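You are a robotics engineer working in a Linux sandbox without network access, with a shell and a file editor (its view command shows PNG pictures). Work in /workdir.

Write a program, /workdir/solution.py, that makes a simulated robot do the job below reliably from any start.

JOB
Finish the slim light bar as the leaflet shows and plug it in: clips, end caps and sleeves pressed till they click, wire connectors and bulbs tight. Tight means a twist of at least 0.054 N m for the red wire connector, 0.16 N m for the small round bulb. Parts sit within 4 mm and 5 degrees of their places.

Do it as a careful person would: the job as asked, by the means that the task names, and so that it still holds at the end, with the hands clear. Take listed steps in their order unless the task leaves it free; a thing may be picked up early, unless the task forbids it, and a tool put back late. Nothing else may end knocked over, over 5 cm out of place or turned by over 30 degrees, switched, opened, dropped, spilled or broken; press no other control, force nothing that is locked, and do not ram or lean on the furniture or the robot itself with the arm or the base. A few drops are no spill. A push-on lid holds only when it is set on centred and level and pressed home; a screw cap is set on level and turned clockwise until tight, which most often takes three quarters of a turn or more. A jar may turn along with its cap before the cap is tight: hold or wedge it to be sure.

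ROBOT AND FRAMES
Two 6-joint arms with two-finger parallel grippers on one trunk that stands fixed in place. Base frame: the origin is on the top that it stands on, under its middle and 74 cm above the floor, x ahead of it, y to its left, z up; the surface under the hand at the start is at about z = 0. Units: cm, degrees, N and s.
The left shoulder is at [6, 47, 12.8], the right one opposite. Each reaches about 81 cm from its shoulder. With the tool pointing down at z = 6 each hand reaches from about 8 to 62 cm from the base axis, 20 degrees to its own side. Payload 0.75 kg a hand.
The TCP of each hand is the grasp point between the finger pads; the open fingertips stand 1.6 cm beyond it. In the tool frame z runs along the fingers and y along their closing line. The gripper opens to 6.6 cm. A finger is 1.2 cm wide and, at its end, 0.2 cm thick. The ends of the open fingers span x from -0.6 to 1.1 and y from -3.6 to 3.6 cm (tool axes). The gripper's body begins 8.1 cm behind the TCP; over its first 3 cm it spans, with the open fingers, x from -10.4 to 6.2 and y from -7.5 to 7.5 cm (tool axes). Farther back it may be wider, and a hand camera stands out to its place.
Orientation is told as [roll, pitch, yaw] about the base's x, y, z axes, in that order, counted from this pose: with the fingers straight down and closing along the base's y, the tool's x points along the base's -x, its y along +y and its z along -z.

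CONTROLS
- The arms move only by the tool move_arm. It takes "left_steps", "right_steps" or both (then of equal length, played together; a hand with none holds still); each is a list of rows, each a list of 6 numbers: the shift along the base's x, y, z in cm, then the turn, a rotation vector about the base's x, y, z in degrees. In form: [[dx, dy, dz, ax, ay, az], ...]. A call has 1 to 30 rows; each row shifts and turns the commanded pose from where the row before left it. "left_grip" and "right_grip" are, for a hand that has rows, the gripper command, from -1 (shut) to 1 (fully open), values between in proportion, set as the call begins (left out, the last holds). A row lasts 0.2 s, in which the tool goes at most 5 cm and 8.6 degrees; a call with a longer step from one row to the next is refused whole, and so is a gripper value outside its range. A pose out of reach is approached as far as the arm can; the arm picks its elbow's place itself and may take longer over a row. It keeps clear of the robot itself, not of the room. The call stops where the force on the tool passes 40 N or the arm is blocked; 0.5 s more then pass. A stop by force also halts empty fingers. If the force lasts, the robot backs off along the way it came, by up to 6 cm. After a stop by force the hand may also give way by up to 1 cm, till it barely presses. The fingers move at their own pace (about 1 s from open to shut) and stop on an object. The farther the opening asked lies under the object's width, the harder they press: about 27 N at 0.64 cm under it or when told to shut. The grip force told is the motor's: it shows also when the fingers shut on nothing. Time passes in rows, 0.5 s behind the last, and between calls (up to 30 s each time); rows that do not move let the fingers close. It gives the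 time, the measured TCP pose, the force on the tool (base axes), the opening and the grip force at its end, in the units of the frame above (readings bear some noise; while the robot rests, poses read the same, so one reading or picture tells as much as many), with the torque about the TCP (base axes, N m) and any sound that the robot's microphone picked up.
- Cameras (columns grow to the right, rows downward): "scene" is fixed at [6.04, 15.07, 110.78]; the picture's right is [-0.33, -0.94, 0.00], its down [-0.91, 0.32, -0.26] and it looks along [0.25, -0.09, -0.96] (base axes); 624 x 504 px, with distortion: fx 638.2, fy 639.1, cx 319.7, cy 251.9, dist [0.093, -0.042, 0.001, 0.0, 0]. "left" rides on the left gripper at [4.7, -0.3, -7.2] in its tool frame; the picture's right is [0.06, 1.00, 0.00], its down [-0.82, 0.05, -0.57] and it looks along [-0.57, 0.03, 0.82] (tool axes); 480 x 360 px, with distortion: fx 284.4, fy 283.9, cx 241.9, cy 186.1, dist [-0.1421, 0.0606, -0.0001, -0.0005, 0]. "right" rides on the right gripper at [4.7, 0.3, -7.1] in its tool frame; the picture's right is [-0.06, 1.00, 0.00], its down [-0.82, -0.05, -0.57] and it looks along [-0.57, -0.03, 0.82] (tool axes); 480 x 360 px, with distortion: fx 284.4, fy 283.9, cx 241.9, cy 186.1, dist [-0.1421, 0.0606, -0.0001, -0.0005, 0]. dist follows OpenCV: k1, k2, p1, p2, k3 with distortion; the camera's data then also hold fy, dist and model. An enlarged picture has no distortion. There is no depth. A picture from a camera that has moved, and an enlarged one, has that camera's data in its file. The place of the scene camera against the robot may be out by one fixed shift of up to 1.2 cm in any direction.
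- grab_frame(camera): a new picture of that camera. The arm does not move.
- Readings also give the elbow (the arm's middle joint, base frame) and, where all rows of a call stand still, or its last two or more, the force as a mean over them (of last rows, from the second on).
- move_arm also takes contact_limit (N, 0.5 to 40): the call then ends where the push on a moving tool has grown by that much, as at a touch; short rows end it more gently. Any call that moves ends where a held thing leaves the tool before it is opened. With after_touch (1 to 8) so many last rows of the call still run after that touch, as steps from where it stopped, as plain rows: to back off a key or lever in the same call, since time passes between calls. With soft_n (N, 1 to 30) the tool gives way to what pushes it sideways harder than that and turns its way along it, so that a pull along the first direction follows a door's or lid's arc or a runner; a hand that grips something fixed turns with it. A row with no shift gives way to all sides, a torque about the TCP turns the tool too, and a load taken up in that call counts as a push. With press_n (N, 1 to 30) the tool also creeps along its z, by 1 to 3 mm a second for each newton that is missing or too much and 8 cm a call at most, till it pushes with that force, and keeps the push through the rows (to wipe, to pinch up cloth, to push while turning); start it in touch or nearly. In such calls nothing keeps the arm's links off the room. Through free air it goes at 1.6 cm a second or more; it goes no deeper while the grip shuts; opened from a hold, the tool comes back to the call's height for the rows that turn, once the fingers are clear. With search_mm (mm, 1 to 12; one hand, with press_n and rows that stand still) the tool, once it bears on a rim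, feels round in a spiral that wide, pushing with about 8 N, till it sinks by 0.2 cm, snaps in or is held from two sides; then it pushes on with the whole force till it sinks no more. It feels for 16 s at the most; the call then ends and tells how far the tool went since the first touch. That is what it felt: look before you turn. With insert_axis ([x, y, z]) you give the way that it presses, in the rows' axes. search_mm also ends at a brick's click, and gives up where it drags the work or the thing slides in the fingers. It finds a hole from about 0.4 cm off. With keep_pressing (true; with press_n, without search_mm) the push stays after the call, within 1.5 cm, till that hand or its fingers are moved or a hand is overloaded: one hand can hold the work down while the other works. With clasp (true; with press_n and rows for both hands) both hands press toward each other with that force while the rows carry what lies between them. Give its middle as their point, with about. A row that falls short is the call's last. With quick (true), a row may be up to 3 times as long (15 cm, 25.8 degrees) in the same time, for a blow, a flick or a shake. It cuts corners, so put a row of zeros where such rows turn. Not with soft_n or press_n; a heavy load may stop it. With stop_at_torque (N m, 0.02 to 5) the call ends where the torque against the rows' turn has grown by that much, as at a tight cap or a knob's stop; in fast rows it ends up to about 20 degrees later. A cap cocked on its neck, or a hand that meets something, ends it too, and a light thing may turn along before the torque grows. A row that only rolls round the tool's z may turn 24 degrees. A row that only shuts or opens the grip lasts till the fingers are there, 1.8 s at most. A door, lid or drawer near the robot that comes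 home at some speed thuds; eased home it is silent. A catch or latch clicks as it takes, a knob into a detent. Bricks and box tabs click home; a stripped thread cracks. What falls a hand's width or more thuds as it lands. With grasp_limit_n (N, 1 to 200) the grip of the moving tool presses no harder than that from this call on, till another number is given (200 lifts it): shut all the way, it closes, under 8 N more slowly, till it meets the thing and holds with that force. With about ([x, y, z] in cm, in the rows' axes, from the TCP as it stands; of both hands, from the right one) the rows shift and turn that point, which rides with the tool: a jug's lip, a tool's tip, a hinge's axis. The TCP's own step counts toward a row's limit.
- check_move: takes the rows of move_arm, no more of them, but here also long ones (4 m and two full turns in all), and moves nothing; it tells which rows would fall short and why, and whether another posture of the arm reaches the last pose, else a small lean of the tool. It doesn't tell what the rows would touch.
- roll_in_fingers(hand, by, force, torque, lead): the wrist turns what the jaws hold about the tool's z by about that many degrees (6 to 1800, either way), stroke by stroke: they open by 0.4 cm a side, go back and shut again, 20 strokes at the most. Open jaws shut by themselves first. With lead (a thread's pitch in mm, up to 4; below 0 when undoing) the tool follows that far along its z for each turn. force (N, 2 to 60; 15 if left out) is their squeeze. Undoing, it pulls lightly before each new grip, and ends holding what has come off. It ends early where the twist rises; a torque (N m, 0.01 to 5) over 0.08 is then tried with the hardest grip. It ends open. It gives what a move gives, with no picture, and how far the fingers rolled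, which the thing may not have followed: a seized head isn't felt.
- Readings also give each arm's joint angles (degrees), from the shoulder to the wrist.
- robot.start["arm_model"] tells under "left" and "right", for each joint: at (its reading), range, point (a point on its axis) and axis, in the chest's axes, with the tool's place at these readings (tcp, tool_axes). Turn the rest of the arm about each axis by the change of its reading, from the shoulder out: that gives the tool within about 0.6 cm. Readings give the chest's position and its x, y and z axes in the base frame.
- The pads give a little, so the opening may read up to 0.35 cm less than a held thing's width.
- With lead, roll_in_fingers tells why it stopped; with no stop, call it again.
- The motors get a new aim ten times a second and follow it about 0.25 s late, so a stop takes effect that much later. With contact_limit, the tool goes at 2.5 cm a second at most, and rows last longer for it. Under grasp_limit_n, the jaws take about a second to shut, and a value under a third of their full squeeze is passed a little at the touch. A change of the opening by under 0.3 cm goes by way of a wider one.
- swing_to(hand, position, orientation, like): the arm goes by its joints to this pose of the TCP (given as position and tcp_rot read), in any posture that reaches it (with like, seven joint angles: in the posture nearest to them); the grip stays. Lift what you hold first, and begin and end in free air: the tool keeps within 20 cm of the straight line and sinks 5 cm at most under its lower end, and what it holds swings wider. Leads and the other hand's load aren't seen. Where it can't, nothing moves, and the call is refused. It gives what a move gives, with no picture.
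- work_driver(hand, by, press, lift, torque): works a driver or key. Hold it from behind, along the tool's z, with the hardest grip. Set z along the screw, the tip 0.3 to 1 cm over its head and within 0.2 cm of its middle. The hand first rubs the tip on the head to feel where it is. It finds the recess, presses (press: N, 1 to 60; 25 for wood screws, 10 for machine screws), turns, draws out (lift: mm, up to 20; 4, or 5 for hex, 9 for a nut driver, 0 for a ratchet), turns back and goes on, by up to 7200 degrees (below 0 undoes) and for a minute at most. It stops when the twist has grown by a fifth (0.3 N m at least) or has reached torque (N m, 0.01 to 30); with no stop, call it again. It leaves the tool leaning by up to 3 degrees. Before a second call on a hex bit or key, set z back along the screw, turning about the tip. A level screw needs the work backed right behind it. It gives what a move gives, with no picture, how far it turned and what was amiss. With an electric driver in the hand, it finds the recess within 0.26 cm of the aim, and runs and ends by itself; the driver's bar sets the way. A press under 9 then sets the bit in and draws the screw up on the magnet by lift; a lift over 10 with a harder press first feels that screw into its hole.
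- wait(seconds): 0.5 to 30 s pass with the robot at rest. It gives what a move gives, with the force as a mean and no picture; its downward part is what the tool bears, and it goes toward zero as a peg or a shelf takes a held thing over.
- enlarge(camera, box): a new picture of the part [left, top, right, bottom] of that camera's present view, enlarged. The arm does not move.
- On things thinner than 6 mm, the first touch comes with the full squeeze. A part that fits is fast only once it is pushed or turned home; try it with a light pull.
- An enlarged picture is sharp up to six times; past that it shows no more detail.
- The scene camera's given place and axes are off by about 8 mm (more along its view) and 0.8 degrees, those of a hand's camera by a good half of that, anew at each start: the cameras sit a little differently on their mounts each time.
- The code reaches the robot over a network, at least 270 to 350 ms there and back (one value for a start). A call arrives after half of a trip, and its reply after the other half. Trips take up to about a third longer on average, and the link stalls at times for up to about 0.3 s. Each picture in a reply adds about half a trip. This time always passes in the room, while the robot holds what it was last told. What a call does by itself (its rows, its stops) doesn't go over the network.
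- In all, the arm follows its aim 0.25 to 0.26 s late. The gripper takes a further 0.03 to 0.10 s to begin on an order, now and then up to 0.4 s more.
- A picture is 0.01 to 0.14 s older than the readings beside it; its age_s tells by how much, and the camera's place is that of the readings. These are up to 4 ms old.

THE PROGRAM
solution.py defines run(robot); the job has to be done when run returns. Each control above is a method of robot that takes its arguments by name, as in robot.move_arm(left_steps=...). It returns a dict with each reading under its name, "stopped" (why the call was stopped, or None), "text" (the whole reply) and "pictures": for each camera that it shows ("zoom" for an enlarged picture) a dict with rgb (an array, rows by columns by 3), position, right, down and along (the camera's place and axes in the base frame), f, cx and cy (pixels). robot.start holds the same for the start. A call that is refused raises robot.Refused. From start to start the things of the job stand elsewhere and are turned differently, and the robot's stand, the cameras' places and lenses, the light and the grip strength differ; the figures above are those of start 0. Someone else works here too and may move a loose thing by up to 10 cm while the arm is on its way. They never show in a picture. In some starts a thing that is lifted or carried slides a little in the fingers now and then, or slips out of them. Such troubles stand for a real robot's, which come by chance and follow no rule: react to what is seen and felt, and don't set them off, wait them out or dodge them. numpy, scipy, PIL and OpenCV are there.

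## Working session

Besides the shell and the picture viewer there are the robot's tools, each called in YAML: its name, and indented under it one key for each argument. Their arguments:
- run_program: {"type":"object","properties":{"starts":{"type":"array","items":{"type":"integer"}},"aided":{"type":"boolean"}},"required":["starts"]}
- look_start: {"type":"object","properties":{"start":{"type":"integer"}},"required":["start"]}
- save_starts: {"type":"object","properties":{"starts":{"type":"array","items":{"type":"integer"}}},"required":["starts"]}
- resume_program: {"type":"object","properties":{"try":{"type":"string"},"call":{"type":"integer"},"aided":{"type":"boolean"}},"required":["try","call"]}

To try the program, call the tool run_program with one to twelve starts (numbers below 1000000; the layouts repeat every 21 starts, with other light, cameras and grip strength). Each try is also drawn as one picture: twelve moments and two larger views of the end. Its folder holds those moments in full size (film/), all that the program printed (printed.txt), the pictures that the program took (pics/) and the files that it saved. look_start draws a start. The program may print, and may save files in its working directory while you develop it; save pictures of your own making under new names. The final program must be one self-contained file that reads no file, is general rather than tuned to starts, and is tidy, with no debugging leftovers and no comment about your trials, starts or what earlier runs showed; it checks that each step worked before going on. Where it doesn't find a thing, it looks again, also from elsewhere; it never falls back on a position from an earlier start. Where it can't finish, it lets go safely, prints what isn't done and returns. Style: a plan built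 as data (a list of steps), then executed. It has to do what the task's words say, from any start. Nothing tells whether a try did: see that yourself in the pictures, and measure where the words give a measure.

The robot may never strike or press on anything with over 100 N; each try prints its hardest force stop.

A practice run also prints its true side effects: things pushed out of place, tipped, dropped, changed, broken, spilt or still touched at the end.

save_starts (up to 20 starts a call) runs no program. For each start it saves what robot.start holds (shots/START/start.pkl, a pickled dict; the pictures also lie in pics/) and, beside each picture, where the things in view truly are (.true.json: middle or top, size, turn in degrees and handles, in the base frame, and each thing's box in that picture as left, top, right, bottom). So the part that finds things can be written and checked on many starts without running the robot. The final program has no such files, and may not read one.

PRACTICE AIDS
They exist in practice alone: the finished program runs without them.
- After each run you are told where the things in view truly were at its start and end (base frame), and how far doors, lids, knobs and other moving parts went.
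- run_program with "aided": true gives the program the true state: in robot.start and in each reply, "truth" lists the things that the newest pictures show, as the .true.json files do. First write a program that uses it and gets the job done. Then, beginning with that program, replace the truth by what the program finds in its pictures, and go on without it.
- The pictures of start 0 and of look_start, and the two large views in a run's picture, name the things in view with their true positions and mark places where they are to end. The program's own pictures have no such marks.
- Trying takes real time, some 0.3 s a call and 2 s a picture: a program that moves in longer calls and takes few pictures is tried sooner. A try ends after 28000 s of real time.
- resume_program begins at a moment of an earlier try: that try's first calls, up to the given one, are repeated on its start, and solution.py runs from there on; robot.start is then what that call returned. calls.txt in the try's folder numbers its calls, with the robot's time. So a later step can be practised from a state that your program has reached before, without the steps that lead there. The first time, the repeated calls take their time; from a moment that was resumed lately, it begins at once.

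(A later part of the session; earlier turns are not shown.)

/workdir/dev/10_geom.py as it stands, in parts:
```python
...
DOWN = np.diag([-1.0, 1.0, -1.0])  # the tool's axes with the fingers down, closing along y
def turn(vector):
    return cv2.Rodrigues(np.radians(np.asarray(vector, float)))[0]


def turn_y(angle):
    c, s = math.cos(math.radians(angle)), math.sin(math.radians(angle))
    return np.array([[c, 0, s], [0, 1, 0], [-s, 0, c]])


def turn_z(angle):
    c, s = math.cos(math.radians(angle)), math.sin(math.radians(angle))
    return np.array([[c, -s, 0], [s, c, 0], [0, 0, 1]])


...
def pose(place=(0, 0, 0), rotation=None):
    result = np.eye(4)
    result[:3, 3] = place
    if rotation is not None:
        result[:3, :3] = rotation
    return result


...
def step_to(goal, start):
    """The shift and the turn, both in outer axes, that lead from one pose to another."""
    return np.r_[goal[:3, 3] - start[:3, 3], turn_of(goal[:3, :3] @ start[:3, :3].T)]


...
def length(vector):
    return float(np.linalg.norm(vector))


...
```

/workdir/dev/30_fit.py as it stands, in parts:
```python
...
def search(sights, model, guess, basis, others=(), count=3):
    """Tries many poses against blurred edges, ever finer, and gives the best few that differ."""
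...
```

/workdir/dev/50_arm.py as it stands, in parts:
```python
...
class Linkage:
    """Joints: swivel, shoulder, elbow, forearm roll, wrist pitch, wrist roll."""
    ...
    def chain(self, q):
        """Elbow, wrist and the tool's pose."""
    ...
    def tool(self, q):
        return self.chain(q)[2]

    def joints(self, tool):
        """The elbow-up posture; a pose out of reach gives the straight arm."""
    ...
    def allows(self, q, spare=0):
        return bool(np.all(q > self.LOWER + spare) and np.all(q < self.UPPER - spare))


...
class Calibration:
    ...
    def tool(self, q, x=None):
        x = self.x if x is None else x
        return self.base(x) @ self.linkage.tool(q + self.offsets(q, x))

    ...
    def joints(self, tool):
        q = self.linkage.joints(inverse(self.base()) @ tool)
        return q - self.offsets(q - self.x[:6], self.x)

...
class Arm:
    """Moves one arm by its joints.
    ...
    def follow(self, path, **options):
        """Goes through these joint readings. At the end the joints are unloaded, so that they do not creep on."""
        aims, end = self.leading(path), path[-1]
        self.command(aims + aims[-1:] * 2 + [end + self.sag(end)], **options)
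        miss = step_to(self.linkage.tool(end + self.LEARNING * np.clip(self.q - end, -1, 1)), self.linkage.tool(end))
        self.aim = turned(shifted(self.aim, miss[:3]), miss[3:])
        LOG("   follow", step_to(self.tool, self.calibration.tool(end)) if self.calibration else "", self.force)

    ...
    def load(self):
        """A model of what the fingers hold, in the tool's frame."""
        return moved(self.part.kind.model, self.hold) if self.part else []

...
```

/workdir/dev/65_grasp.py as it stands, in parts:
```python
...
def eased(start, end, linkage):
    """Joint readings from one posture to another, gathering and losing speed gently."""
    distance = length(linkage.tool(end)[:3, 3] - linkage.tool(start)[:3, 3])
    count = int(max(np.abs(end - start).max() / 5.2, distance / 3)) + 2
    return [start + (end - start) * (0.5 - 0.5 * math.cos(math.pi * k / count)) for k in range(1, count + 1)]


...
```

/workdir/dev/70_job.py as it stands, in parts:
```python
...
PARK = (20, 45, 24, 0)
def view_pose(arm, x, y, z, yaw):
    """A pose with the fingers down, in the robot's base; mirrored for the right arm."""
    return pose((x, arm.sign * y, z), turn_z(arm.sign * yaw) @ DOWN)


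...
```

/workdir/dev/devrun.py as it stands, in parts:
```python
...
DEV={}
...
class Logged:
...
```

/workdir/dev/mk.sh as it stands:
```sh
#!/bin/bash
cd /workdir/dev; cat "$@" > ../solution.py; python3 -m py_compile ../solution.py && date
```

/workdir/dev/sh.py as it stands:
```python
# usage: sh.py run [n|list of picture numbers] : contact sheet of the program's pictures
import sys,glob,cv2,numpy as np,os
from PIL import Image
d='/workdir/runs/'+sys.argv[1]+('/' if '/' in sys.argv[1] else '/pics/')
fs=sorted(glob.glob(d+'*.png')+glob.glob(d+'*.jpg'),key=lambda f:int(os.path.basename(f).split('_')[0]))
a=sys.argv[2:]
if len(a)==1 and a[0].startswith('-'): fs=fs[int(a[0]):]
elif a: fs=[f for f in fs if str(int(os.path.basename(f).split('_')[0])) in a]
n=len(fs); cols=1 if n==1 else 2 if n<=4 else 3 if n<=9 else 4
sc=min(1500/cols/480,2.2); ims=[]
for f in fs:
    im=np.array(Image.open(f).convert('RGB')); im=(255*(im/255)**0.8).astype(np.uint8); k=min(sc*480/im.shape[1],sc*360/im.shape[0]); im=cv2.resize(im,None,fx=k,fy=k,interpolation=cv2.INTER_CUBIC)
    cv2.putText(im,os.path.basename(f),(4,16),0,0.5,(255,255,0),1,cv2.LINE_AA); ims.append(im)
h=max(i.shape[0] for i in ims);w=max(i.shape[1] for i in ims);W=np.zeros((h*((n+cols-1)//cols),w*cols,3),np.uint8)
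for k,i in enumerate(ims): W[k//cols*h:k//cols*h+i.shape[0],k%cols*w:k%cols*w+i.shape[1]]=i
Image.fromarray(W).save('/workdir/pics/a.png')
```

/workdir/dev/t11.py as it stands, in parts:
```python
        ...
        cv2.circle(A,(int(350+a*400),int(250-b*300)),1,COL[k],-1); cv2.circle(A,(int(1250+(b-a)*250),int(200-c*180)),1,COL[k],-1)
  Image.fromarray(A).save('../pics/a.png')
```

```bash
cd /workdir/runs; awk '$1>=852 && $1<=864' 036_start4/log.txt | cut -c1-260; awk '$1>=927 && $1<=940' 036_start4/log.txt | cut -c1-260; rm -f tmp/ov/*; for n in 856 858 872 903 906 918 930 932 969; do cp 036_start4/ov/${n}_*.jpg tmp/ov/ 2>/dev/null; done; ls tmp/ov; cd ../dev; python3 sh.py tmp/ov
```

```text
852 1845s    bar 0.89/213/0.4 [ 0.02 -0.01  0.    0.06 -0.03  0.01]
852 1845s    gauge 0.73/32/2.0 [-0.03  0.01 -0.7  -0.21 -0.74  0.  ] true-est [-0.12  0.03 -0.04] yaw 18.0/0.0 tilt 0.0/0.8
852 1845s checkpoint 15 call 852
852 1845s STEP 15 plug [  0.4  -31.82   3.48] real 2141
852 1845s route plug [-12.14 -31.89   1.67] R30u(11)
853 1852s    follow [ 0.01 -0.08 -0.01  0.06  0.28  0.06] [0.2 1.  1.4]
855 1861s    follow [-0.12  0.13  0.53  0.91  0.34 -0.45] [-1.1  0.1 -2.7]
856 1861s    bar 0.68/449/2.5 [ 0.11 -0.01  0.07 -0.31  0.16 -0.03]
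856 1861s    sight 0.51 [-0.    0.26  0.02  0.1   0.04  0.24] true-est [-0.05 -0.28  0.01] yaw -180.0/-73.5 tilt 90.0/90.1
857 1864s    follow [-0.02 -2.32  1.91  0.93  0.38 -0.5 ] [ 1.8 -3.2  7.5]
858 1864s    bar 0.71/322/0.9 [ 0.01  0.    0.01  0.15  0.09 -0.07]
858 1864s    sight 0.49 [ 0.05  0.06  0.01  0.09  0.02 -1.23] true-est [-0.05 -0.34  0.  ] yaw -180.0/-75.8 tilt 90.0/90.2
859 1870s    follow [-0.45 -2.56  2.02  2.16  2.09 -0.08] [ 0.7 -0.7 -2.2]
860 1872s    follow [-1.07 -5.86  4.12  3.67  4.14  0.06] [ 2.4 -4.2  7.7]
861 1874s    gripped 0.01 25.7 [-1.09 -5.83  4.07  3.68  4.18  0.05]
861 1874s TROUBLE the fingers missed the plug
863 1878s    follow [-1.76 -5.32  3.87  3.92  4.94  0.27] [-1.3  2.9 -1.3]
927 2027s    bar 0.85/297/1.1 [ 0.08 -0.04  0.03  0.02 -0.11  0.  ]
927 2027s seek there [-12.12 -31.94   1.65] 0.66983303524593
927 2027s route plug [-12.12 -31.94   1.65] R30u(11)
929 2036s    follow [  0.81  -0.8   13.66 -18.26 -47.88  34.06] [ 9.8 -5.1  5.8]
930 2036s    bar 0.80/290/0.7 [ 0.05  0.01  0.01 -0.04 -0.   -0.09]
930 2036s    sight 0.59 [-0.06  0.06  0.    0.   -0.01  1.24] true-est [-0.07 -0.02  0.05] yaw -180.0/14.3 tilt 90.0/89.9
931 2039s    follow [  0.7   -3.77  15.52 -17.99 -48.57  33.21] [ 2.8 -3.6 -3.7]
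932 2039s    bar 0.78/261/1.1 [-0.02  0.02  0.02 -0.03  0.14  0.16]
932 2039s    sight 0.60 [ 0.   -0.07 -0.   -0.02  0.   -0.07] true-est [-0.07  0.05  0.05] yaw -180.0/18.0 tilt 90.0/89.9
936 2056s    follow [  0.14  -1.19   5.11  -6.57 -14.64  10.68] [-0.4 -1.9  0. ]
937 2061s    follow [ -0.12  -1.38   4.92  -6.38 -13.78  10.04] [-3.3 -0.1  0.8]
938 2063s    gripped 0.01 22.8 [ -0.1   -1.38   4.93  -6.37 -13.78  10.14]
938 2063s TROUBLE the fingers missed the plug
940 2067s    follow [ -0.28  -1.04   4.46  -6.23 -12.94   9.15] [ 1.8 -3.3 -3.6]
856_bar.jpg
856_sight.jpg
858_bar.jpg
858_sight.jpg
872_bar.jpg
903_bar.jpg
903_sight.jpg
906_bar.jpg
906_sight.jpg
918_bar.jpg
918_sight.jpg
930_bar.jpg
930_sight.jpg
932_bar.jpg
932_sight.jpg
969_bar.jpg
969_sight.jpg
```

View /workdir/pics/a.png

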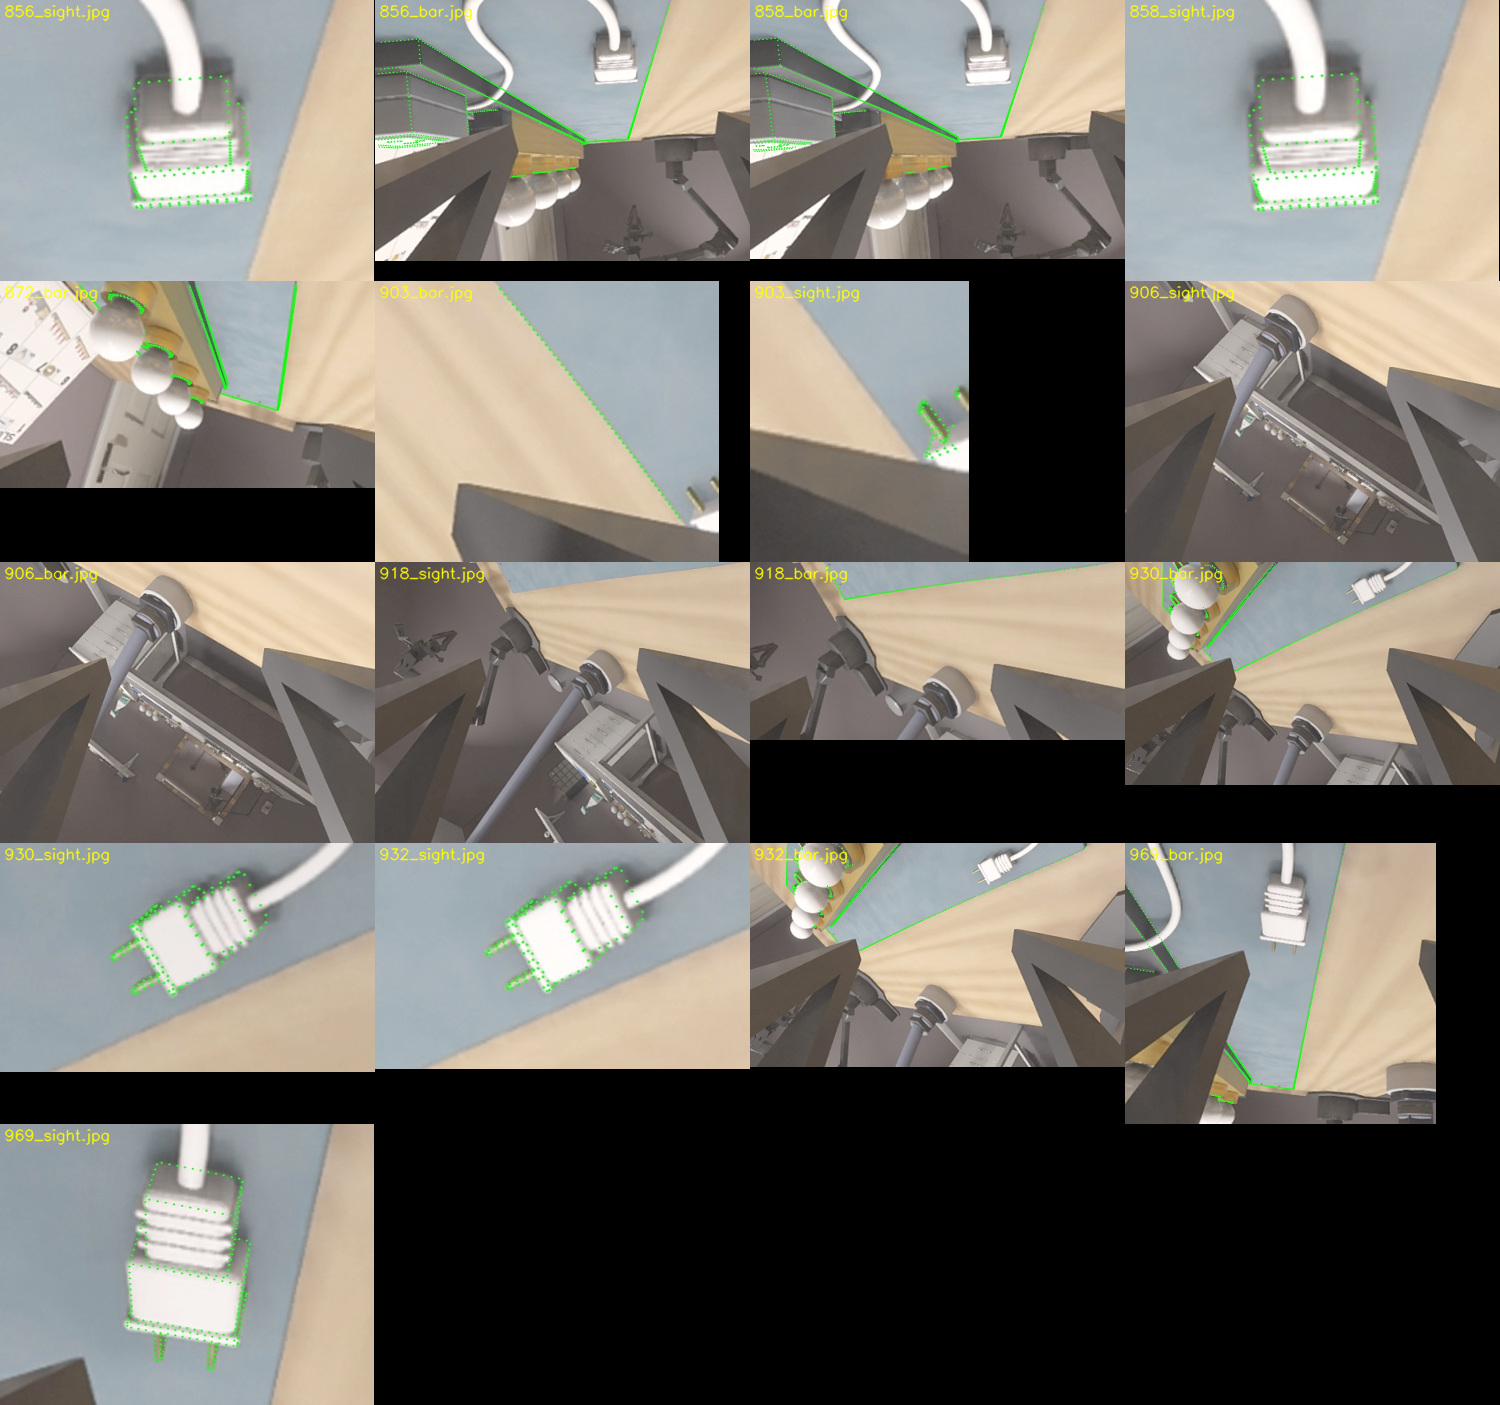

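```bash
cd /workdir/dev; cat t21.py | head -20; cat dv.py; cat > t26.py <<'E'
exec(open('dv.py').read())
def calls(run):
    out=[];f=open('/workdir/runs/%s/calls.pkl'%run,'rb')
    while True:
        try: out.append(pickle.load(f))
        except EOFError: return out
C=calls('036_start4')
for i in list(range(853,866))+[901,902,904,905,916,917,928,929,931,933,934,935,936,965,966,968,970,971]:
    n,kw,r=C[i]
    if n!='move_arm': continue
    s='right' if 'right_steps' in kw else 'left'
    print(i,s,len(kw[s+'_steps']),np.array(r[s+'_position']),np.array(r[s+'_tcp_rot']),np.array(r[s+'_joint angles']),np.array(r[s+'_elbow']),r['stopped'],[k for k in r if not k.startswith(('left','right','chest'))])
print(C[0][2]['arm_model']['right'])
E
python3 t26.py
```

```text
exec(open('dv.py').read())
def calls(run):
    f=open(f'../runs/{run}/calls.pkl','rb'); L=[]
    try:
        while 1: L.append(pickle.load(f))
    except EOFError: return L
if __name__=='__main__':
  for run in('033_start0','033_start2'):
    L=calls(run); st=L[0][2]
    for i,(n,kw,r) in enumerate(L):
        if n=='wait':
            side='left' if any('left_steps' in l[1] for l in L[i-1:i]) else 'right'
            K=Linkage(st['arm_model'][side],np.array(st['chest position'])); T=read_pose(r,side); q=K.joints(T); p=L[i-1][2]
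            print(i,side,'%.0f'%q[5],np.array(r[side+'_ft_torque']),'%.3f'%(-np.array(r[side+'_ft_torque'])@T[:3,2]),'before %.3f'%(-np.array(p[side+'_ft_torque'])@T[:3,2]),np.array(r[side+'_force']))
    print([k for k in r]); print([k for k in L[131][2]])
import os,glob,pickle,time,json,sys
os.environ['OMP_NUM_THREADS']='1';os.environ['OPENBLAS_NUM_THREADS']='1'
for _f in sorted(glob.glob('/workdir/dev/[0-9][0-9]_*.py')): exec(compile(open(_f).read(),_f,'exec'))
exec(compile(open("/workdir/dev/devrun.py").read(),"devrun.py","exec"))
from PIL import Image
np.set_printoptions(precision=2, suppress=True, linewidth=200)
def rpy(a): return Rotation.from_euler('xyz',a,degrees=True).as_matrix()@DOWN
def overlay(pic,items,scale=2,gamma=0.8):
    im=(255*(pic.rgb/255)**gamma).astype(np.uint8); im=cv2.resize(im,None,fx=scale,fy=scale,interpolation=cv2.INTER_CUBIC)
    for model,T,col in items:
        o=Outline(pic,model,T,spacing=3)
        for u,v in pic.project(carry(T,o.points)): cv2.circle(im,(int(((u+.5)*scale-.5)*16),int(((v+.5)*scale-.5)*16)),14,col,-1,cv2.LINE_AA,4)
    return im
def sheet(ims,cols,out='/workdir/pics/a.png',labels=None):
    h=max(i.shape[0] for i in ims);w=max(i.shape[1] for i in ims); rows=(len(ims)+cols-1)//cols
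    W=np.zeros((h*rows,w*cols,3),np.uint8)
    for k,i in enumerate(ims):
        i=np.ascontiguousarray(i.astype(np.uint8))
        if labels: cv2.putText(i,str(labels[k]),(4,16),0,0.5,(255,255,0),1,cv2.LINE_AA)
        W[k//cols*h:k//cols*h+i.shape[0],k%cols*w:k%cols*w+i.shape[1]]=i
    Image.fromarray(W).save(out)
853 left 24 [20.4  45.73 24.04] [ 2.5 -0.9  1.4] [  8.8 -41.3   0.  122.3  -2.6  98.6   9.8] [-8.95 49.57 39.28] None ['stopped', 't', 'stops so far', 'truth']
854 right 30 [ 24.18 -40.87  19.11] [ -1.3 -61.1  91.1] [ -32.2  -20.9    0.   139.1   49.2  100.2 -131.2] [  1.43 -44.23  43.04] None ['stopped', 't', 'stops so far', 'truth']
855 right 8 [ 23.9  -40.85   7.14] [  0.6 -60.8  89.2] [ -32.3    0.1    0.   149.6   48.7   79.2 -154. ] [ 11.22 -50.12  42.99] None ['stopped', 't', 'stops so far', 'truth']
857 right 7 [ 23.83 -40.05   6.74] [  0.5 -61.2  89.5] [ -30.6    0.8    0.   150.7   50.5   77.8 -154.9] [ 11.63 -50.16  42.87] None ['stopped', 't', 'stops so far', 'truth']
859 right 22 [ 23.27 -39.8    6.58] [  4.1 -62.3  85.6] [ -31.2    1.5    0.   151.7   50.6   78.1 -154.7] [ 11.72 -50.43  42.66] None ['stopped', 't', 'stops so far', 'truth']
860 right 19 [ 22.6  -39.56   6.65] [  8.9 -63.6  81.5] [ -31.6    2.3    0.   152.3   50.    79.2 -154.2] [ 12.03 -50.63  42.46] None ['stopped', 't', 'stops so far', 'truth']
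861 right 1 [ 22.58 -39.53   6.6 ] [  9.  -63.6  81.4] [ -31.6    2.4    0.   152.4   50.1   79.1 -154.2] [ 12.03 -51.11  42.48] None ['stopped', 't', 'stops so far', 'truth']
862 right 1 [ 22.56 -39.49   6.62] [  9.4 -63.6  81.1] [ -31.4    2.4    0.   152.4   50.1   79.1 -154. ] [ 12.16 -50.86  42.39] None ['stopped', 't', 'stops so far', 'truth']
863 right 8 [ 20.98 -48.36  12.2 ] [ 22.2 -66.6  69.9] [ -50.8    1.1    0.   139.3   33.3  101.5 -148.6] [  9.93 -51.93  42.48] None ['stopped', 't', 'stops so far', 'truth']
864 right 30 [ 19.32 -53.36  21.06] [ 39.1 -68.8  55.2] [ -58.8   -2.7    0.   125.7   29.7  125.1 -140.7] [  8.57 -50.49  43.08] None ['stopped', 't', 'stops so far', 'truth']
865 right 10 [ 19.04 -52.01  21.68] [ 22.5 -70.1  65.3] [ -62.    -8.6    0.   129.5   33.3  123.5 -142.4] [  6.5  -48.03  43.24] None ['stopped', 't', 'stops so far', 'truth']
901 right 30 [ 29.66 -16.89  28.92] [ -41.1  -15.1 -134.7] [  33.5   14.     0.    70.3   41.1  113.4 -175.3] [ 16.9  -39.65  40.36] None ['stopped', 't', 'stops so far', 'truth']
902 right 7 [ 29.64 -16.82  28.91] [ -41.2  -15.1 -134.5] [  33.6   14.     0.    70.3   41.2  113.4 -175.4] [ 16.9  -39.65  40.36] None ['stopped', 't', 'stops so far', 'truth']
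904 right 30 [ 29.98 -15.46  30.03] [ -40.   -13.  -130.9] [  35.6   17.4    0.    62.5   40.7  116.3 -175.4] [ 18.   -38.57  39.82] None ['stopped', 't', 'stops so far', 'truth']
905 right 9 [ 28.26 -21.23  22.82] [ -45.7  -29.9 -154.2] [  24.6    6.     0.    97.7   46.4  102.1 -169.1] [ 14.21 -43.12  41.87] None ['stopped', 't', 'stops so far', 'truth']
916 right 30 [ 26.11 -33.34  24.69] [-56.1 -21.2 172.3] [  -8.6  -24.3    0.   128.8   56.    94.4 -175. ] [ -0.87 -46.19  42.62] None ['stopped', 't', 'stops so far', 'truth']
917 right 3 [ 26.18 -33.54  24.73] [-56.1 -20.7 171.9] [  -9.2  -24.5    0.   128.8   55.9   94.4 -175.3] [ -1.42 -45.81  42.54] None ['stopped', 't', 'stops so far', 'truth']
928 right 30 [ 24.18 -41.98  20.08] [-36.7 -18.8 154.3] [ -24.3  -30.2    0.   132.7   37.3   94.2 -175.1] [ -3.16 -42.88  41.7 ] None ['stopped', 't', 'stops so far', 'truth']
929 right 10 [ 24.63 -41.87  20.36] [-39.5 -18.  152.2] [ -26.2  -31.2    0.   133.8   40.1   93.1 -175.4] [ -3.27 -42.48  41.58] None ['stopped', 't', 'stops so far', 'truth']
931 right 21 [ 24.55 -41.7   20.42] [-39.6 -17.4 152.6] [ -25.8  -31.7    0.   133.9   40.1   93.  -175.6] [ -3.89 -42.16  41.61] None ['stopped', 't', 'stops so far', 'truth']
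933 right 30 [ 24.49 -41.63  20.6 ] [-39.4 -16.9 152.8] [ -25.4  -32.1    0.   133.7   40.    92.9 -175.3] [ -3.92 -42.33  41.37] None ['stopped', 't', 'stops so far', 'truth']
934 right 30 [ 24.14 -40.18  15.71] [-34.7 -33.3 139.2] [ -23.8  -26.3    0.   141.8   42.7   86.7 -163.6] [ -1.77 -43.85  42.41] None ['stopped', 't', 'stops so far', 'truth']
935 right 30 [ 24.02 -38.83   9.71] [-21.4 -49.7 118.2] [ -23.1  -12.9    0.   149.1   48.2   77.9 -157. ] [  4.98 -46.46  43.24] None ['stopped', 't', 'stops so far', 'truth']
936 right 3 [ 24.02 -38.78   9.7 ] [-21.5 -49.8 118.2] [ -23.   -12.8    0.   149.1   48.3   77.9 -157. ] [  4.98 -46.46  43.24] None ['stopped', 't', 'stops so far', 'truth']
965 right 30 [ 21.36 -39.15  12.08] [ -7.9 -27.7 105.9] [  -6.5  -35.4    0.   147.2   29.8   73.7 -120.5] [ -6.37 -45.44  40.6 ] None ['stopped', 't', 'stops so far', 'truth']
966 right 2 [ 21.35 -39.13  12.07] [ -7.9 -27.8 105.9] [  -6.5  -35.4    0.   147.2   29.9   73.7 -120.5] [ -6.37 -45.44  40.6 ] None ['stopped', 't', 'stops so far', 'truth']
968 right 11 [ 21.17 -36.06   7.26] [ -6.7 -28.  105.5] [   5.1  -28.6    0.   153.6   34.3   58.1 -118.2] [ -3.   -47.85  41.87] None ['stopped', 't', 'stops so far', 'truth']
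970 right 25 [ 21.19 -36.06   6.69] [ -6.3 -28.  102.2] [   5.1  -28.4    0.   154.9   35.2   55.8 -116.4] [ -3.08 -47.78  41.81] None ['stopped', 't', 'stops so far', 'truth']
971 right 16 [ 21.32 -35.12   4.57] [ -5.8 -28.1 101.4] [   8.7  -23.5    0.   156.8   38.9   48.7 -118.1] [ -0.21 -48.29  42.55] None ['stopped', 't', 'stops so far', 'truth']
{'at': [50.87, 11.13, 0.0, 75.37, 0.01, 94.19, 50.71], 'range': [[-175.0, 175.0], [-104.0, 70.0], [0.0, 0.0], [2.0, 178.0], [-175.0, 175.0], [-105.0, 126.0], [-175.0, 175.0]], 'point': [[6.0, -47.0, -4.8], [6.0, -47.0, 0.0], [6.0, -47.0, 0.0], [13.34, -37.97, 28.29], [25.94, -22.49, 29.51], [32.24, -14.74, 30.12], [32.16, -14.84, 19.65]], 'axis': [[0.0, 0.0, 1.0], [-0.7758, 0.631, 0.0], [0.0, 0.0, 0.0], [-0.7758, 0.631, 0.0], [0.6299, 0.7743, 0.0611], [-0.7758, 0.631, 0.0001], [-0.0077, -0.0093, -0.9999]], 'slides': [False, False, False, False, False, False, False], 'tcp': [32.09, -14.93, 10.15], 'tool_axes': [[-1.0, -0.002, 0.0069], [-0.002, 1.0, -0.0093], [-0.0069, -0.0093, -0.9999]]}
```

```bash
cd /workdir/dev; cat > e18.py <<'E'
def run(robot):
    robot=Logged(robot); a=Arm(robot,'right'); K=a.linkage
    def chk(T):
        q=K.joints(T); path=eased(a.q,q,K); path=path[len(path)//4::max(len(path)//4,1)]+[q]
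        P=[a.aim]+[K.tool(x) for x in path]; rows=[step_to(b,c).tolist() for c,b in zip(P,P[1:])]
        r=robot.check_move(right_steps=rows)
        print('q',q,'\n',r['text'],{k:v for k,v in r.items() if k!='text'} if not DEV.get('once') else ''); DEV['once']=1
    for x,y in((23.65,-33.4),(23.65,-38.4),(18.65,-33.4)):
      for lean in(60,30):
        T=pose((x,y,2),turn_z(90)@turn_y(-lean)@DOWN); print(x,y,lean,T[:3,2]); chk(T)
E
./mk.sh [0-9]*.py devrun.py e18.py
```

```text
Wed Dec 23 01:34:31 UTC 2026
```

run_program:
  starts: [0]
  aided: true

```text
start 0: the program ran to its end; ended at 2 s after 6 calls; force stops 0; side effects: none; picture: runs/037_start0/film.png
truly, at the start (base frame, cm): brass cover middle [22.2, 0.8, 2.2], turned 91.0 degrees; yellow cord clip middle [18.5, 34.2, 1.0], turned 158.0 degrees; red wire connector middle [15.9, 13.4, 1.2], turned -175.0 degrees; black end cap middle [42.7, 33.4, 2.7], turned 101.0 degrees; yellow cord clip middle [30.3, 26.0, 1.9], turned -90.0 degrees; red wire connector middle [29.8, 23.0, 2.1], turned 94.0 degrees; brass sleeve middle [48.2, -7.4, 2.0], turned -109.0 degrees; small round bulb middle [43.3, 40.5, 4.0], turned -109.0 degrees; brass sleeve middle [45.8, -15.2, 2.0], turned -90.0 degrees; small round bulb middle [48.0, 23.2, 4.9], turned -160.0 degrees; brass sleeve middle [45.8, -23.5, 2.0], turned -90.0 degrees; small round bulb middle [46.7, 14.3, 4.9], turned 106.0 degrees; brass sleeve middle [45.8, -31.8, 2.0], turned -90.0 degrees; small round bulb middle [49.2, 5.2, 4.9], turned -11.0 degrees; light bar plug middle [23.6, -32.9, 1.7], turned 180.0 degrees; light bar kit board middle [36.3, -3.5, 1.2], turned -90.0 degrees
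truly, at the end (base frame, cm): brass cover middle [22.2, 0.8, 2.2], turned 91.0 degrees; yellow cord clip middle [18.5, 34.2, 1.0], turned 158.0 degrees; red wire connector middle [15.9, 13.4, 1.2], turned -175.0 degrees; black end cap middle [42.7, 33.4, 2.7], turned 101.0 degrees; yellow cord clip middle [30.3, 26.0, 1.9], turned -90.0 degrees; red wire connector middle [29.8, 23.0, 2.1], turned 94.0 degrees; brass sleeve middle [48.2, -7.4, 2.0], turned -109.0 degrees; small round bulb middle [43.3, 40.5, 4.0], turned -109.0 degrees; brass sleeve middle [45.8, -15.2, 2.0], turned -90.0 degrees; small round bulb middle [48.0, 23.2, 4.9], turned -160.0 degrees; brass sleeve middle [45.8, -23.5, 2.0], turned -90.0 degrees; small round bulb middle [46.7, 14.3, 4.9], turned 106.0 degrees; brass sleeve middle [45.8, -31.8, 2.0], turned -90.0 degrees; small round bulb middle [49.2, 5.2, 4.9], turned -11.0 degrees; light bar plug middle [23.6, -32.9, 1.7], turned 180.0 degrees; light bar kit board middle [36.3, -3.5, 1.2], turned -90.0 degrees
t': 0, 'foot_top_z': [0.0, 7.9]}, {'name': 'brass sleeve', 'centre': [45.8, -15.2, 2.0], 'size': [5.0, 5.0, 2.2], 'yaw': -90.0, 'tilt': 0, 'foot_top_z': [0.9, 3.2]}, {'name': 'small round bulb', 'centre': [48.0, 23.2, 4.9], 'size': [5.2, 5.2, 7.9], 'yaw': -160.0, 'tilt': 0, 'foot_top_z': [0.9, 8.8]}, {'name': 'brass sleeve', 'centre': [45.8, -23.5, 2.0], 'size': [5.0, 5.0, 2.2], 'yaw': -90.0, 'tilt': 0, 'foot_top_z': [0.9, 3.2]}, {'name': 'small round bulb', 'centre': [46.7, 14.3, 4.9], 'size': [5.2, 5.2, 7.9], 'yaw': 106.0, 'tilt': 0, 'foot_top_z': [0.9, 8.8]}, {'name': 'brass sleeve', 'centre': [45.8, -31.8, 2.0], 'size': [5.0, 5.0, 2.2], 'yaw': -90.0, 'tilt': 0, 'foot_top_z': [0.9, 3.2]}, {'name': 'small round bulb', 'centre': [49.2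, 5.2, 4.9], 'size': [5.2, 5.2, 7.9], 'yaw': -11.0, 'tilt': 0, 'foot_top_z': [0.9, 8.8]}, {'name': 'light bar plug', 'centre': [23.6, -32.9, 1.7], 'size': [2.3, 1.5, 5.0], 'yaw': 180.0, 'tilt': 90, 'foot_top_z': [0.9, 2.4]}, {'name': 'light bar kit board', 'centre': [36.3, -3.5, 1.2], 'size': [76.0, 30.0, 2.3], 'yaw': -90.0, 'tilt': 0, 'foot_top_z': [0.0, 2.3]}], 'pictures': {}}
23.65 -33.4 30 [ 0.    0.5  -0.87]
q [  11.54  -11.06  154.46   48.32   40.99 -117.03] 
 every row is in reach 
23.65 -38.4 60 [ 0.    0.87 -0.5 ]
q [ -26.24   11.61  153.37   57.26   67.44 -165.42] 
 right hand would fall short: row 4, 5 (row 4: the arm would meet the robot's body; short by 0.6 cm and 4.0 degrees; no clear posture reaches the last pose from here; it does with the tool turned by [-11.0, 5.0, 9.0] degrees about the base axes) 
23.65 -38.4 30 [ 0.    0.5  -0.87]
q [  -4.52  -11.64  155.04   42.29   47.8  -126.63] 
 right hand would fall short: row 4, 5 (row 4: the arm would meet the robot's body; short by 0.5 cm and 1.0 degrees; no clear posture reaches the last pose from here; it does with the tool turned by [-15.0, 0.0, 0.0] degrees about the base axes) 
18.65 -33.4 60 [ 0.    0.87 -0.5 ]
q [ -16.31    7.25  166.14   70.2    62.05 -172.81] 
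 right hand would fall short: row 3, 4 (row 3: the arm would meet the robot's body; short by 0.6 cm and 3.0 degrees; no clear posture reaches the last pose from here) 
18.65 -33.4 30 [ 0.    0.5  -0.87]
q [  15.89  -21.38  163.29   48.43   40.   -112.62] 
 right hand would fall short: row 4, 5 (row 4: the arm would meet the robot's body; short by 1.2 cm and 2.0 degrees; no clear posture reaches the last pose from here; it does with the tool turned by [-15.0, 0.0, 0.0] degrees about the base axes)
```

```bash
cd /workdir/dev; cat > e18.py <<'E'
def run(robot):
    a=Arm(robot,'right'); b=Arm(robot,'left'); K=a.linkage
    b.follow(eased(b.q,b.linkage.joints(view_pose(b,*PARK)),b.linkage))
    rng=np.random.default_rng(int(abs(robot.start['right_position'][0]*1000))); out=[]; t0=time.time()
    while time.time()-t0<240:
        T=pose((rng.uniform(5,34),rng.uniform(-70,0),rng.uniform(1,14)),turn_z(rng.uniform(0,360))@turn_y(rng.uniform(-65,65))@turn(X*rng.normal()*6)@DOWN)
        q=K.joints(T)
        if not K.allows(q,2) or (q[2]<138 and T[1,3]<-15) or length(T[:2,3]-(6,-47))<12: continue
        path=eased(a.q,q,K); path=path[len(path)//3::max(len(path)//3,1)]+[q]
        P=[a.aim]+[K.tool(x) for x in path]; rows=[step_to(x,c).tolist() for c,x in zip(P,P[1:])]
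        try: r=robot.check_move(right_steps=rows)
        except robot.Refused: continue
        out.append((q,T,len(rows),r['text']))
    pickle.dump(out,open('chk.pkl','wb')); print(len(out))
E
./mk.sh [0-9]*.py devrun.py e18.py
```

```text
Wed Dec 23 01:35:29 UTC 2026
```

run_program:
  starts: [0,1,3]
  aided: true

```text
start 0: the program ran to its end; ended at 241 s after 615 calls; force stops 0; side effects: none; picture: runs/038_start0/film.png
truly, at the start (base frame, cm): brass cover middle [22.2, 0.8, 2.2], turned 91.0 degrees; yellow cord clip middle [18.5, 34.2, 1.0], turned 158.0 degrees; red wire connector middle [15.9, 13.4, 1.2], turned -175.0 degrees; black end cap middle [42.7, 33.4, 2.7], turned 101.0 degrees; yellow cord clip middle [30.3, 26.0, 1.9], turned -90.0 degrees; red wire connector middle [29.8, 23.0, 2.1], turned 94.0 degrees; brass sleeve middle [48.2, -7.4, 2.0], turned -109.0 degrees; small round bulb middle [43.3, 40.5, 4.0], turned -109.0 degrees; brass sleeve middle [45.8, -15.2, 2.0], turned -90.0 degrees; small round bulb middle [48.0, 23.2, 4.9], turned -160.0 degrees; brass sleeve middle [45.8, -23.5, 2.0], turned -90.0 degrees; small round bulb middle [46.7, 14.3, 4.9], turned 106.0 degrees; brass sleeve middle [45.8, -31.8, 2.0], turned -90.0 degrees; small round bulb middle [49.2, 5.2, 4.9], turned -11.0 degrees; light bar plug middle [23.6, -32.9, 1.7], turned 180.0 degrees; light bar kit board middle [36.3, -3.5, 1.2], turned -90.0 degrees
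truly, at the end (base frame, cm): brass cover middle [22.2, 0.8, 2.2], turned 91.0 degrees; yellow cord clip middle [18.5, 34.2, 1.0], turned 158.0 degrees; red wire connector middle [15.9, 13.4, 1.2], turned -175.0 degrees; black end cap middle [42.7, 33.4, 2.7], turned 101.0 degrees; yellow cord clip middle [30.3, 26.0, 1.9], turned -90.0 degrees; red wire connector middle [29.8, 23.0, 2.1], turned 94.0 degrees; brass sleeve middle [48.2, -7.4, 2.0], turned -109.0 degrees; small round bulb middle [43.3, 40.5, 4.0], turned -109.0 degrees; brass sleeve middle [45.8, -15.2, 2.0], turned -90.0 degrees; small round bulb middle [48.0, 23.2, 4.9], turned -160.0 degrees; brass sleeve middle [45.8, -23.5, 2.0], turned -90.0 degrees; small round bulb middle [46.7, 14.3, 4.9], turned 106.0 degrees; brass sleeve middle [45.8, -31.8, 2.0], turned -90.0 degrees; small round bulb middle [49.2, 5.2, 4.9], turned -11.0 degrees; light bar plug middle [23.6, -32.9, 1.7], turned 180.0 degrees; slim light bar middle [35.8, -5.9, 4.4], turned -90.0 degrees
   follow  [1.2 1.4 1.8]
614

start 1: the program ran to its end; ended at 221 s after 737 calls; force stops 0; side effects: none; picture: runs/038_start1/film.png
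truly, at the start (base frame, cm): brass cover middle [22.0, 0.2, 2.7], turned -89.0 degrees; yellow cord clip middle [17.0, 28.1, 1.9], turned -55.0 degrees; red wire connector middle [3.5, 34.0, 1.2], turned -35.0 degrees; black end cap middle [39.2, 33.7, 1.8], turned -32.0 degrees; yellow cord clip middle [29.0, 26.7, 1.9], turned 134.0 degrees; red wire connector middle [38.4, 1.1, 2.1], turned 79.0 degrees; black end cap middle [43.2, -50.5, 0.8], turned -92.0 degrees; brass sleeve middle [40.8, -11.9, 2.0], turned -90.0 degrees; small round bulb middle [53.4, 22.1, 4.0], turned -179.0 degrees; brass sleeve middle [40.8, -20.2, 2.0], turned -90.0 degrees; small round bulb middle [38.5, 24.5, 4.9], turned -117.0 degrees; brass sleeve middle [40.8, -28.5, 2.0], turned -90.0 degrees; small round bulb middle [44.6, 4.6, 4.9], turned -70.0 degrees; brass sleeve middle [40.8, -36.8, 2.0], turned -90.0 degrees; small round bulb middle [40.8, -4.3, 4.9], turned -90.0 degrees; light bar plug middle [18.6, -37.9, 1.7], turned 180.0 degrees
truly, at the end (base frame, cm): brass cover middle [22.0, 0.2, 2.7], turned -89.0 degrees; yellow cord clip middle [17.0, 28.1, 1.9], turned -55.0 degrees; red wire connector middle [3.5, 34.0, 1.2], turned -35.0 degrees; black end cap middle [39.2, 33.7, 1.8], turned -32.0 degrees; yellow cord clip middle [29.0, 26.7, 1.9], turned 134.0 degrees; red wire connector middle [38.4, 1.1, 2.1], turned 79.0 degrees; black end cap middle [43.2, -50.5, 0.8], turned -92.0 degrees; brass sleeve middle [40.8, -11.9, 2.0], turned -90.0 degrees; small round bulb middle [53.4, 22.1, 4.0], turned -179.0 degrees; brass sleeve middle [40.8, -20.2, 2.0], turned -90.0 degrees; small round bulb middle [38.5, 24.5, 4.9], turned -117.0 degrees; brass sleeve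 middle [40.8, -28.5, 2.0], turned -90.0 degrees; small round bulb middle [44.6, 4.6, 4.9], turned -70.0 degrees; brass sleeve middle [40.8, -36.8, 2.0], turned -90.0 degrees; small round bulb middle [40.8, -4.3, 4.9], turned -90.0 degrees; light bar plug middle [18.6, -37.9, 1.7], turned 180.0 degrees
   follow  [3.7 1.  2.7]
736

start 3: the program ran to its end; ended at 231 s after 696 calls; force stops 0; side effects: none; picture: runs/038_start3/film.png
truly, at the start (base frame, cm): brass cover middle [25.8, 8.5, 2.7], turned -90.0 degrees; yellow cord clip middle [28.6, 53.3, 1.0], turned -31.0 degrees; red wire connector middle [26.6, 47.6, 1.2], turned -62.0 degrees; black end cap middle [36.4, 39.5, 2.7], turned 103.0 degrees; yellow cord clip middle [30.3, 36.0, 1.9], turned -90.0 degrees; red wire connector middle [15.0, 20.9, 1.2], turned 117.0 degrees; brass sleeve middle [45.8, 3.1, 2.0], turned -90.0 degrees; small round bulb middle [45.8, 35.6, 4.9], turned -90.0 degrees; brass sleeve middle [45.8, -5.2, 2.0], turned -90.0 degrees; small round bulb middle [54.9, 36.3, 4.0], turned -164.0 degrees; brass sleeve middle [45.8, -13.5, 2.0], turned -90.0 degrees; small round bulb middle [15.1, 27.9, 4.0], turned 49.0 degrees; brass sleeve middle [45.2, -24.8, 2.0], turned -24.0 degrees; small round bulb middle [45.8, 10.7, 4.9], turned -90.0 degrees; light bar plug middle [23.6, -22.9, 1.7], turned 180.0 degrees; light bar cord middle [29.2, -24.4, 1.6]
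truly, at the end (base frame, cm): brass cover middle [25.8, 8.5, 2.7], turned -90.0 degrees; yellow cord clip middle [28.6, 53.3, 1.0], turned -31.0 degrees; red wire connector middle [26.6, 47.6, 1.2], turned -62.0 degrees; black end cap middle [36.4, 39.5, 2.7], turned 103.0 degrees; yellow cord clip middle [30.3, 36.0, 1.9], turned -90.0 degrees; red wire connector middle [15.0, 20.9, 1.2], turned 117.0 degrees; brass sleeve middle [45.8, 3.1, 2.0], turned -90.0 degrees; small round bulb middle [45.8, 35.6, 4.9], turned -90.0 degrees; brass sleeve middle [45.8, -5.2, 2.0], turned -90.0 degrees; small round bulb middle [54.9, 36.3, 4.0], turned -164.0 degrees; brass sleeve middle [45.8, -13.5, 2.0], turned -90.0 degrees; small round bulb middle [15.1, 27.9, 4.0], turned 49.0 degrees; brass sleeve middle [45.2, -24.8, 2.0], turned -24.0 degrees; small round bulb middle [45.8, 10.7, 4.9], turned -90.0 degrees; light bar plug middle [23.6, -22.9, 1.7], turned 180.0 degrees; light bar cord middle [29.2, -24.4, 1.6]
   follow  [3.7 1.4 1.8]
695
```

```bash
cd /workdir/dev; cat > t27.py <<'E'
exec(open('dv.py').read())
import collections
D=[d for s in(0,1,3) for d in pickle.load(open(f'../runs/038_start{s}/chk.pkl','rb'))]
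print(collections.Counter(re.sub(r'[-\d.]+','N',d[3])[:170] for d in D).most_common(20))
st=pickle.load(open('../runs/036_start4/calls.pkl','rb'))[2]; K=Linkage(st['arm_model']['right'],np.array(st['chest position']))
rows=[]
for q,T,n,t in D:
    bad='no clear posture' in t or bool(re.search(r'row (\d+, )*%d \('%n,t))
    e,w,_=K.chain(q)
    rows.append((bad,'no clear' in t,q,T,e,w,t))
import matplotlib; matplotlib.use('Agg'); import matplotlib.pyplot as plt
bad=np.array([r[0] for r in rows]); nc=np.array([r[1] for r in rows]); Q=np.array([r[2] for r in rows]); W=np.array([r[5] for r in rows]); TT=np.array([r[3] for r in rows])
c=np.where(nc,'r',np.where(bad,'orange','b'))
f,ax=plt.subplots(2,3,figsize=(18,12)); ax=ax.ravel()
rw=np.hypot(W[:,0]-6,W[:,1]+47); 
ax[0].scatter(Q[:,2],Q[:,4],c=c,s=6); ax[0].set_title('q2 q4')
ax[1].scatter(rw,W[:,2],c=c,s=6); ax[1].set_title('wrist r z')
ax[2].scatter(TT[:,0,3],TT[:,1,3],c=c,s=6); ax[2].set_title('tcp xy')
m=TT[:,:3,3]-TT[:,:3,2]*10; ax[3].scatter(np.hypot(m[:,0]-6,m[:,1]+47),m[:,2],c=c,s=6); ax[3].set_title('body r z')
ax[4].scatter(Q[:,2],Q[:,1],c=c,s=6); ax[4].set_title('q2 q1')
ax[5].scatter(Q[:,2],Q[:,5],c=c,s=6); ax[5].set_title('q2 q5')
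plt.tight_layout(); plt.savefig('../pics/a.png',dpi=80)
pickle.dump((bad,nc,Q,W,TT),open('chk_all.pkl','wb'))
E
python3 t27.py
```

```text
[('every row is in reach', 1729), ("right hand would fall short: row N, N (row N: the arm would meet the robot's body; short by N cm and N degrees; no clear posture reaches the last pose from here; it does ", 120), ("right hand would fall short: row N, N (row N: the arm would meet the robot's body; short by N cm and N degrees; no clear posture reaches the last pose from here)", 86), ("right hand would fall short: row N (row N: the arm would meet the robot's body; short by N cm and N degrees; no clear posture reaches the last pose from here; it does wit", 75), ("right hand would fall short: row N (row N: the arm would meet the robot's body; short by N cm and N degrees; no clear posture reaches the last pose from here)", 29), ("right hand would fall short: row N, N (row N: the arm would meet the robot's body; short by N cm and N degrees; another posture of the arm reaches the last pose)", 5), ("right hand would fall short: row N (row N: the arm would meet the robot's body; short by N cm and N degrees; another posture of the arm reaches the last pose)", 1)]Traceback (most recent call last):
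  File "/workdir/dev/t27.py", line 11, in <module>
    import matplotlib; matplotlib.use('Agg'); import matplotlib.pyplot as plt
    ^^^^^^^^^^^^^^^^^
ModuleNotFoundError: No module named 'matplotlib'
```

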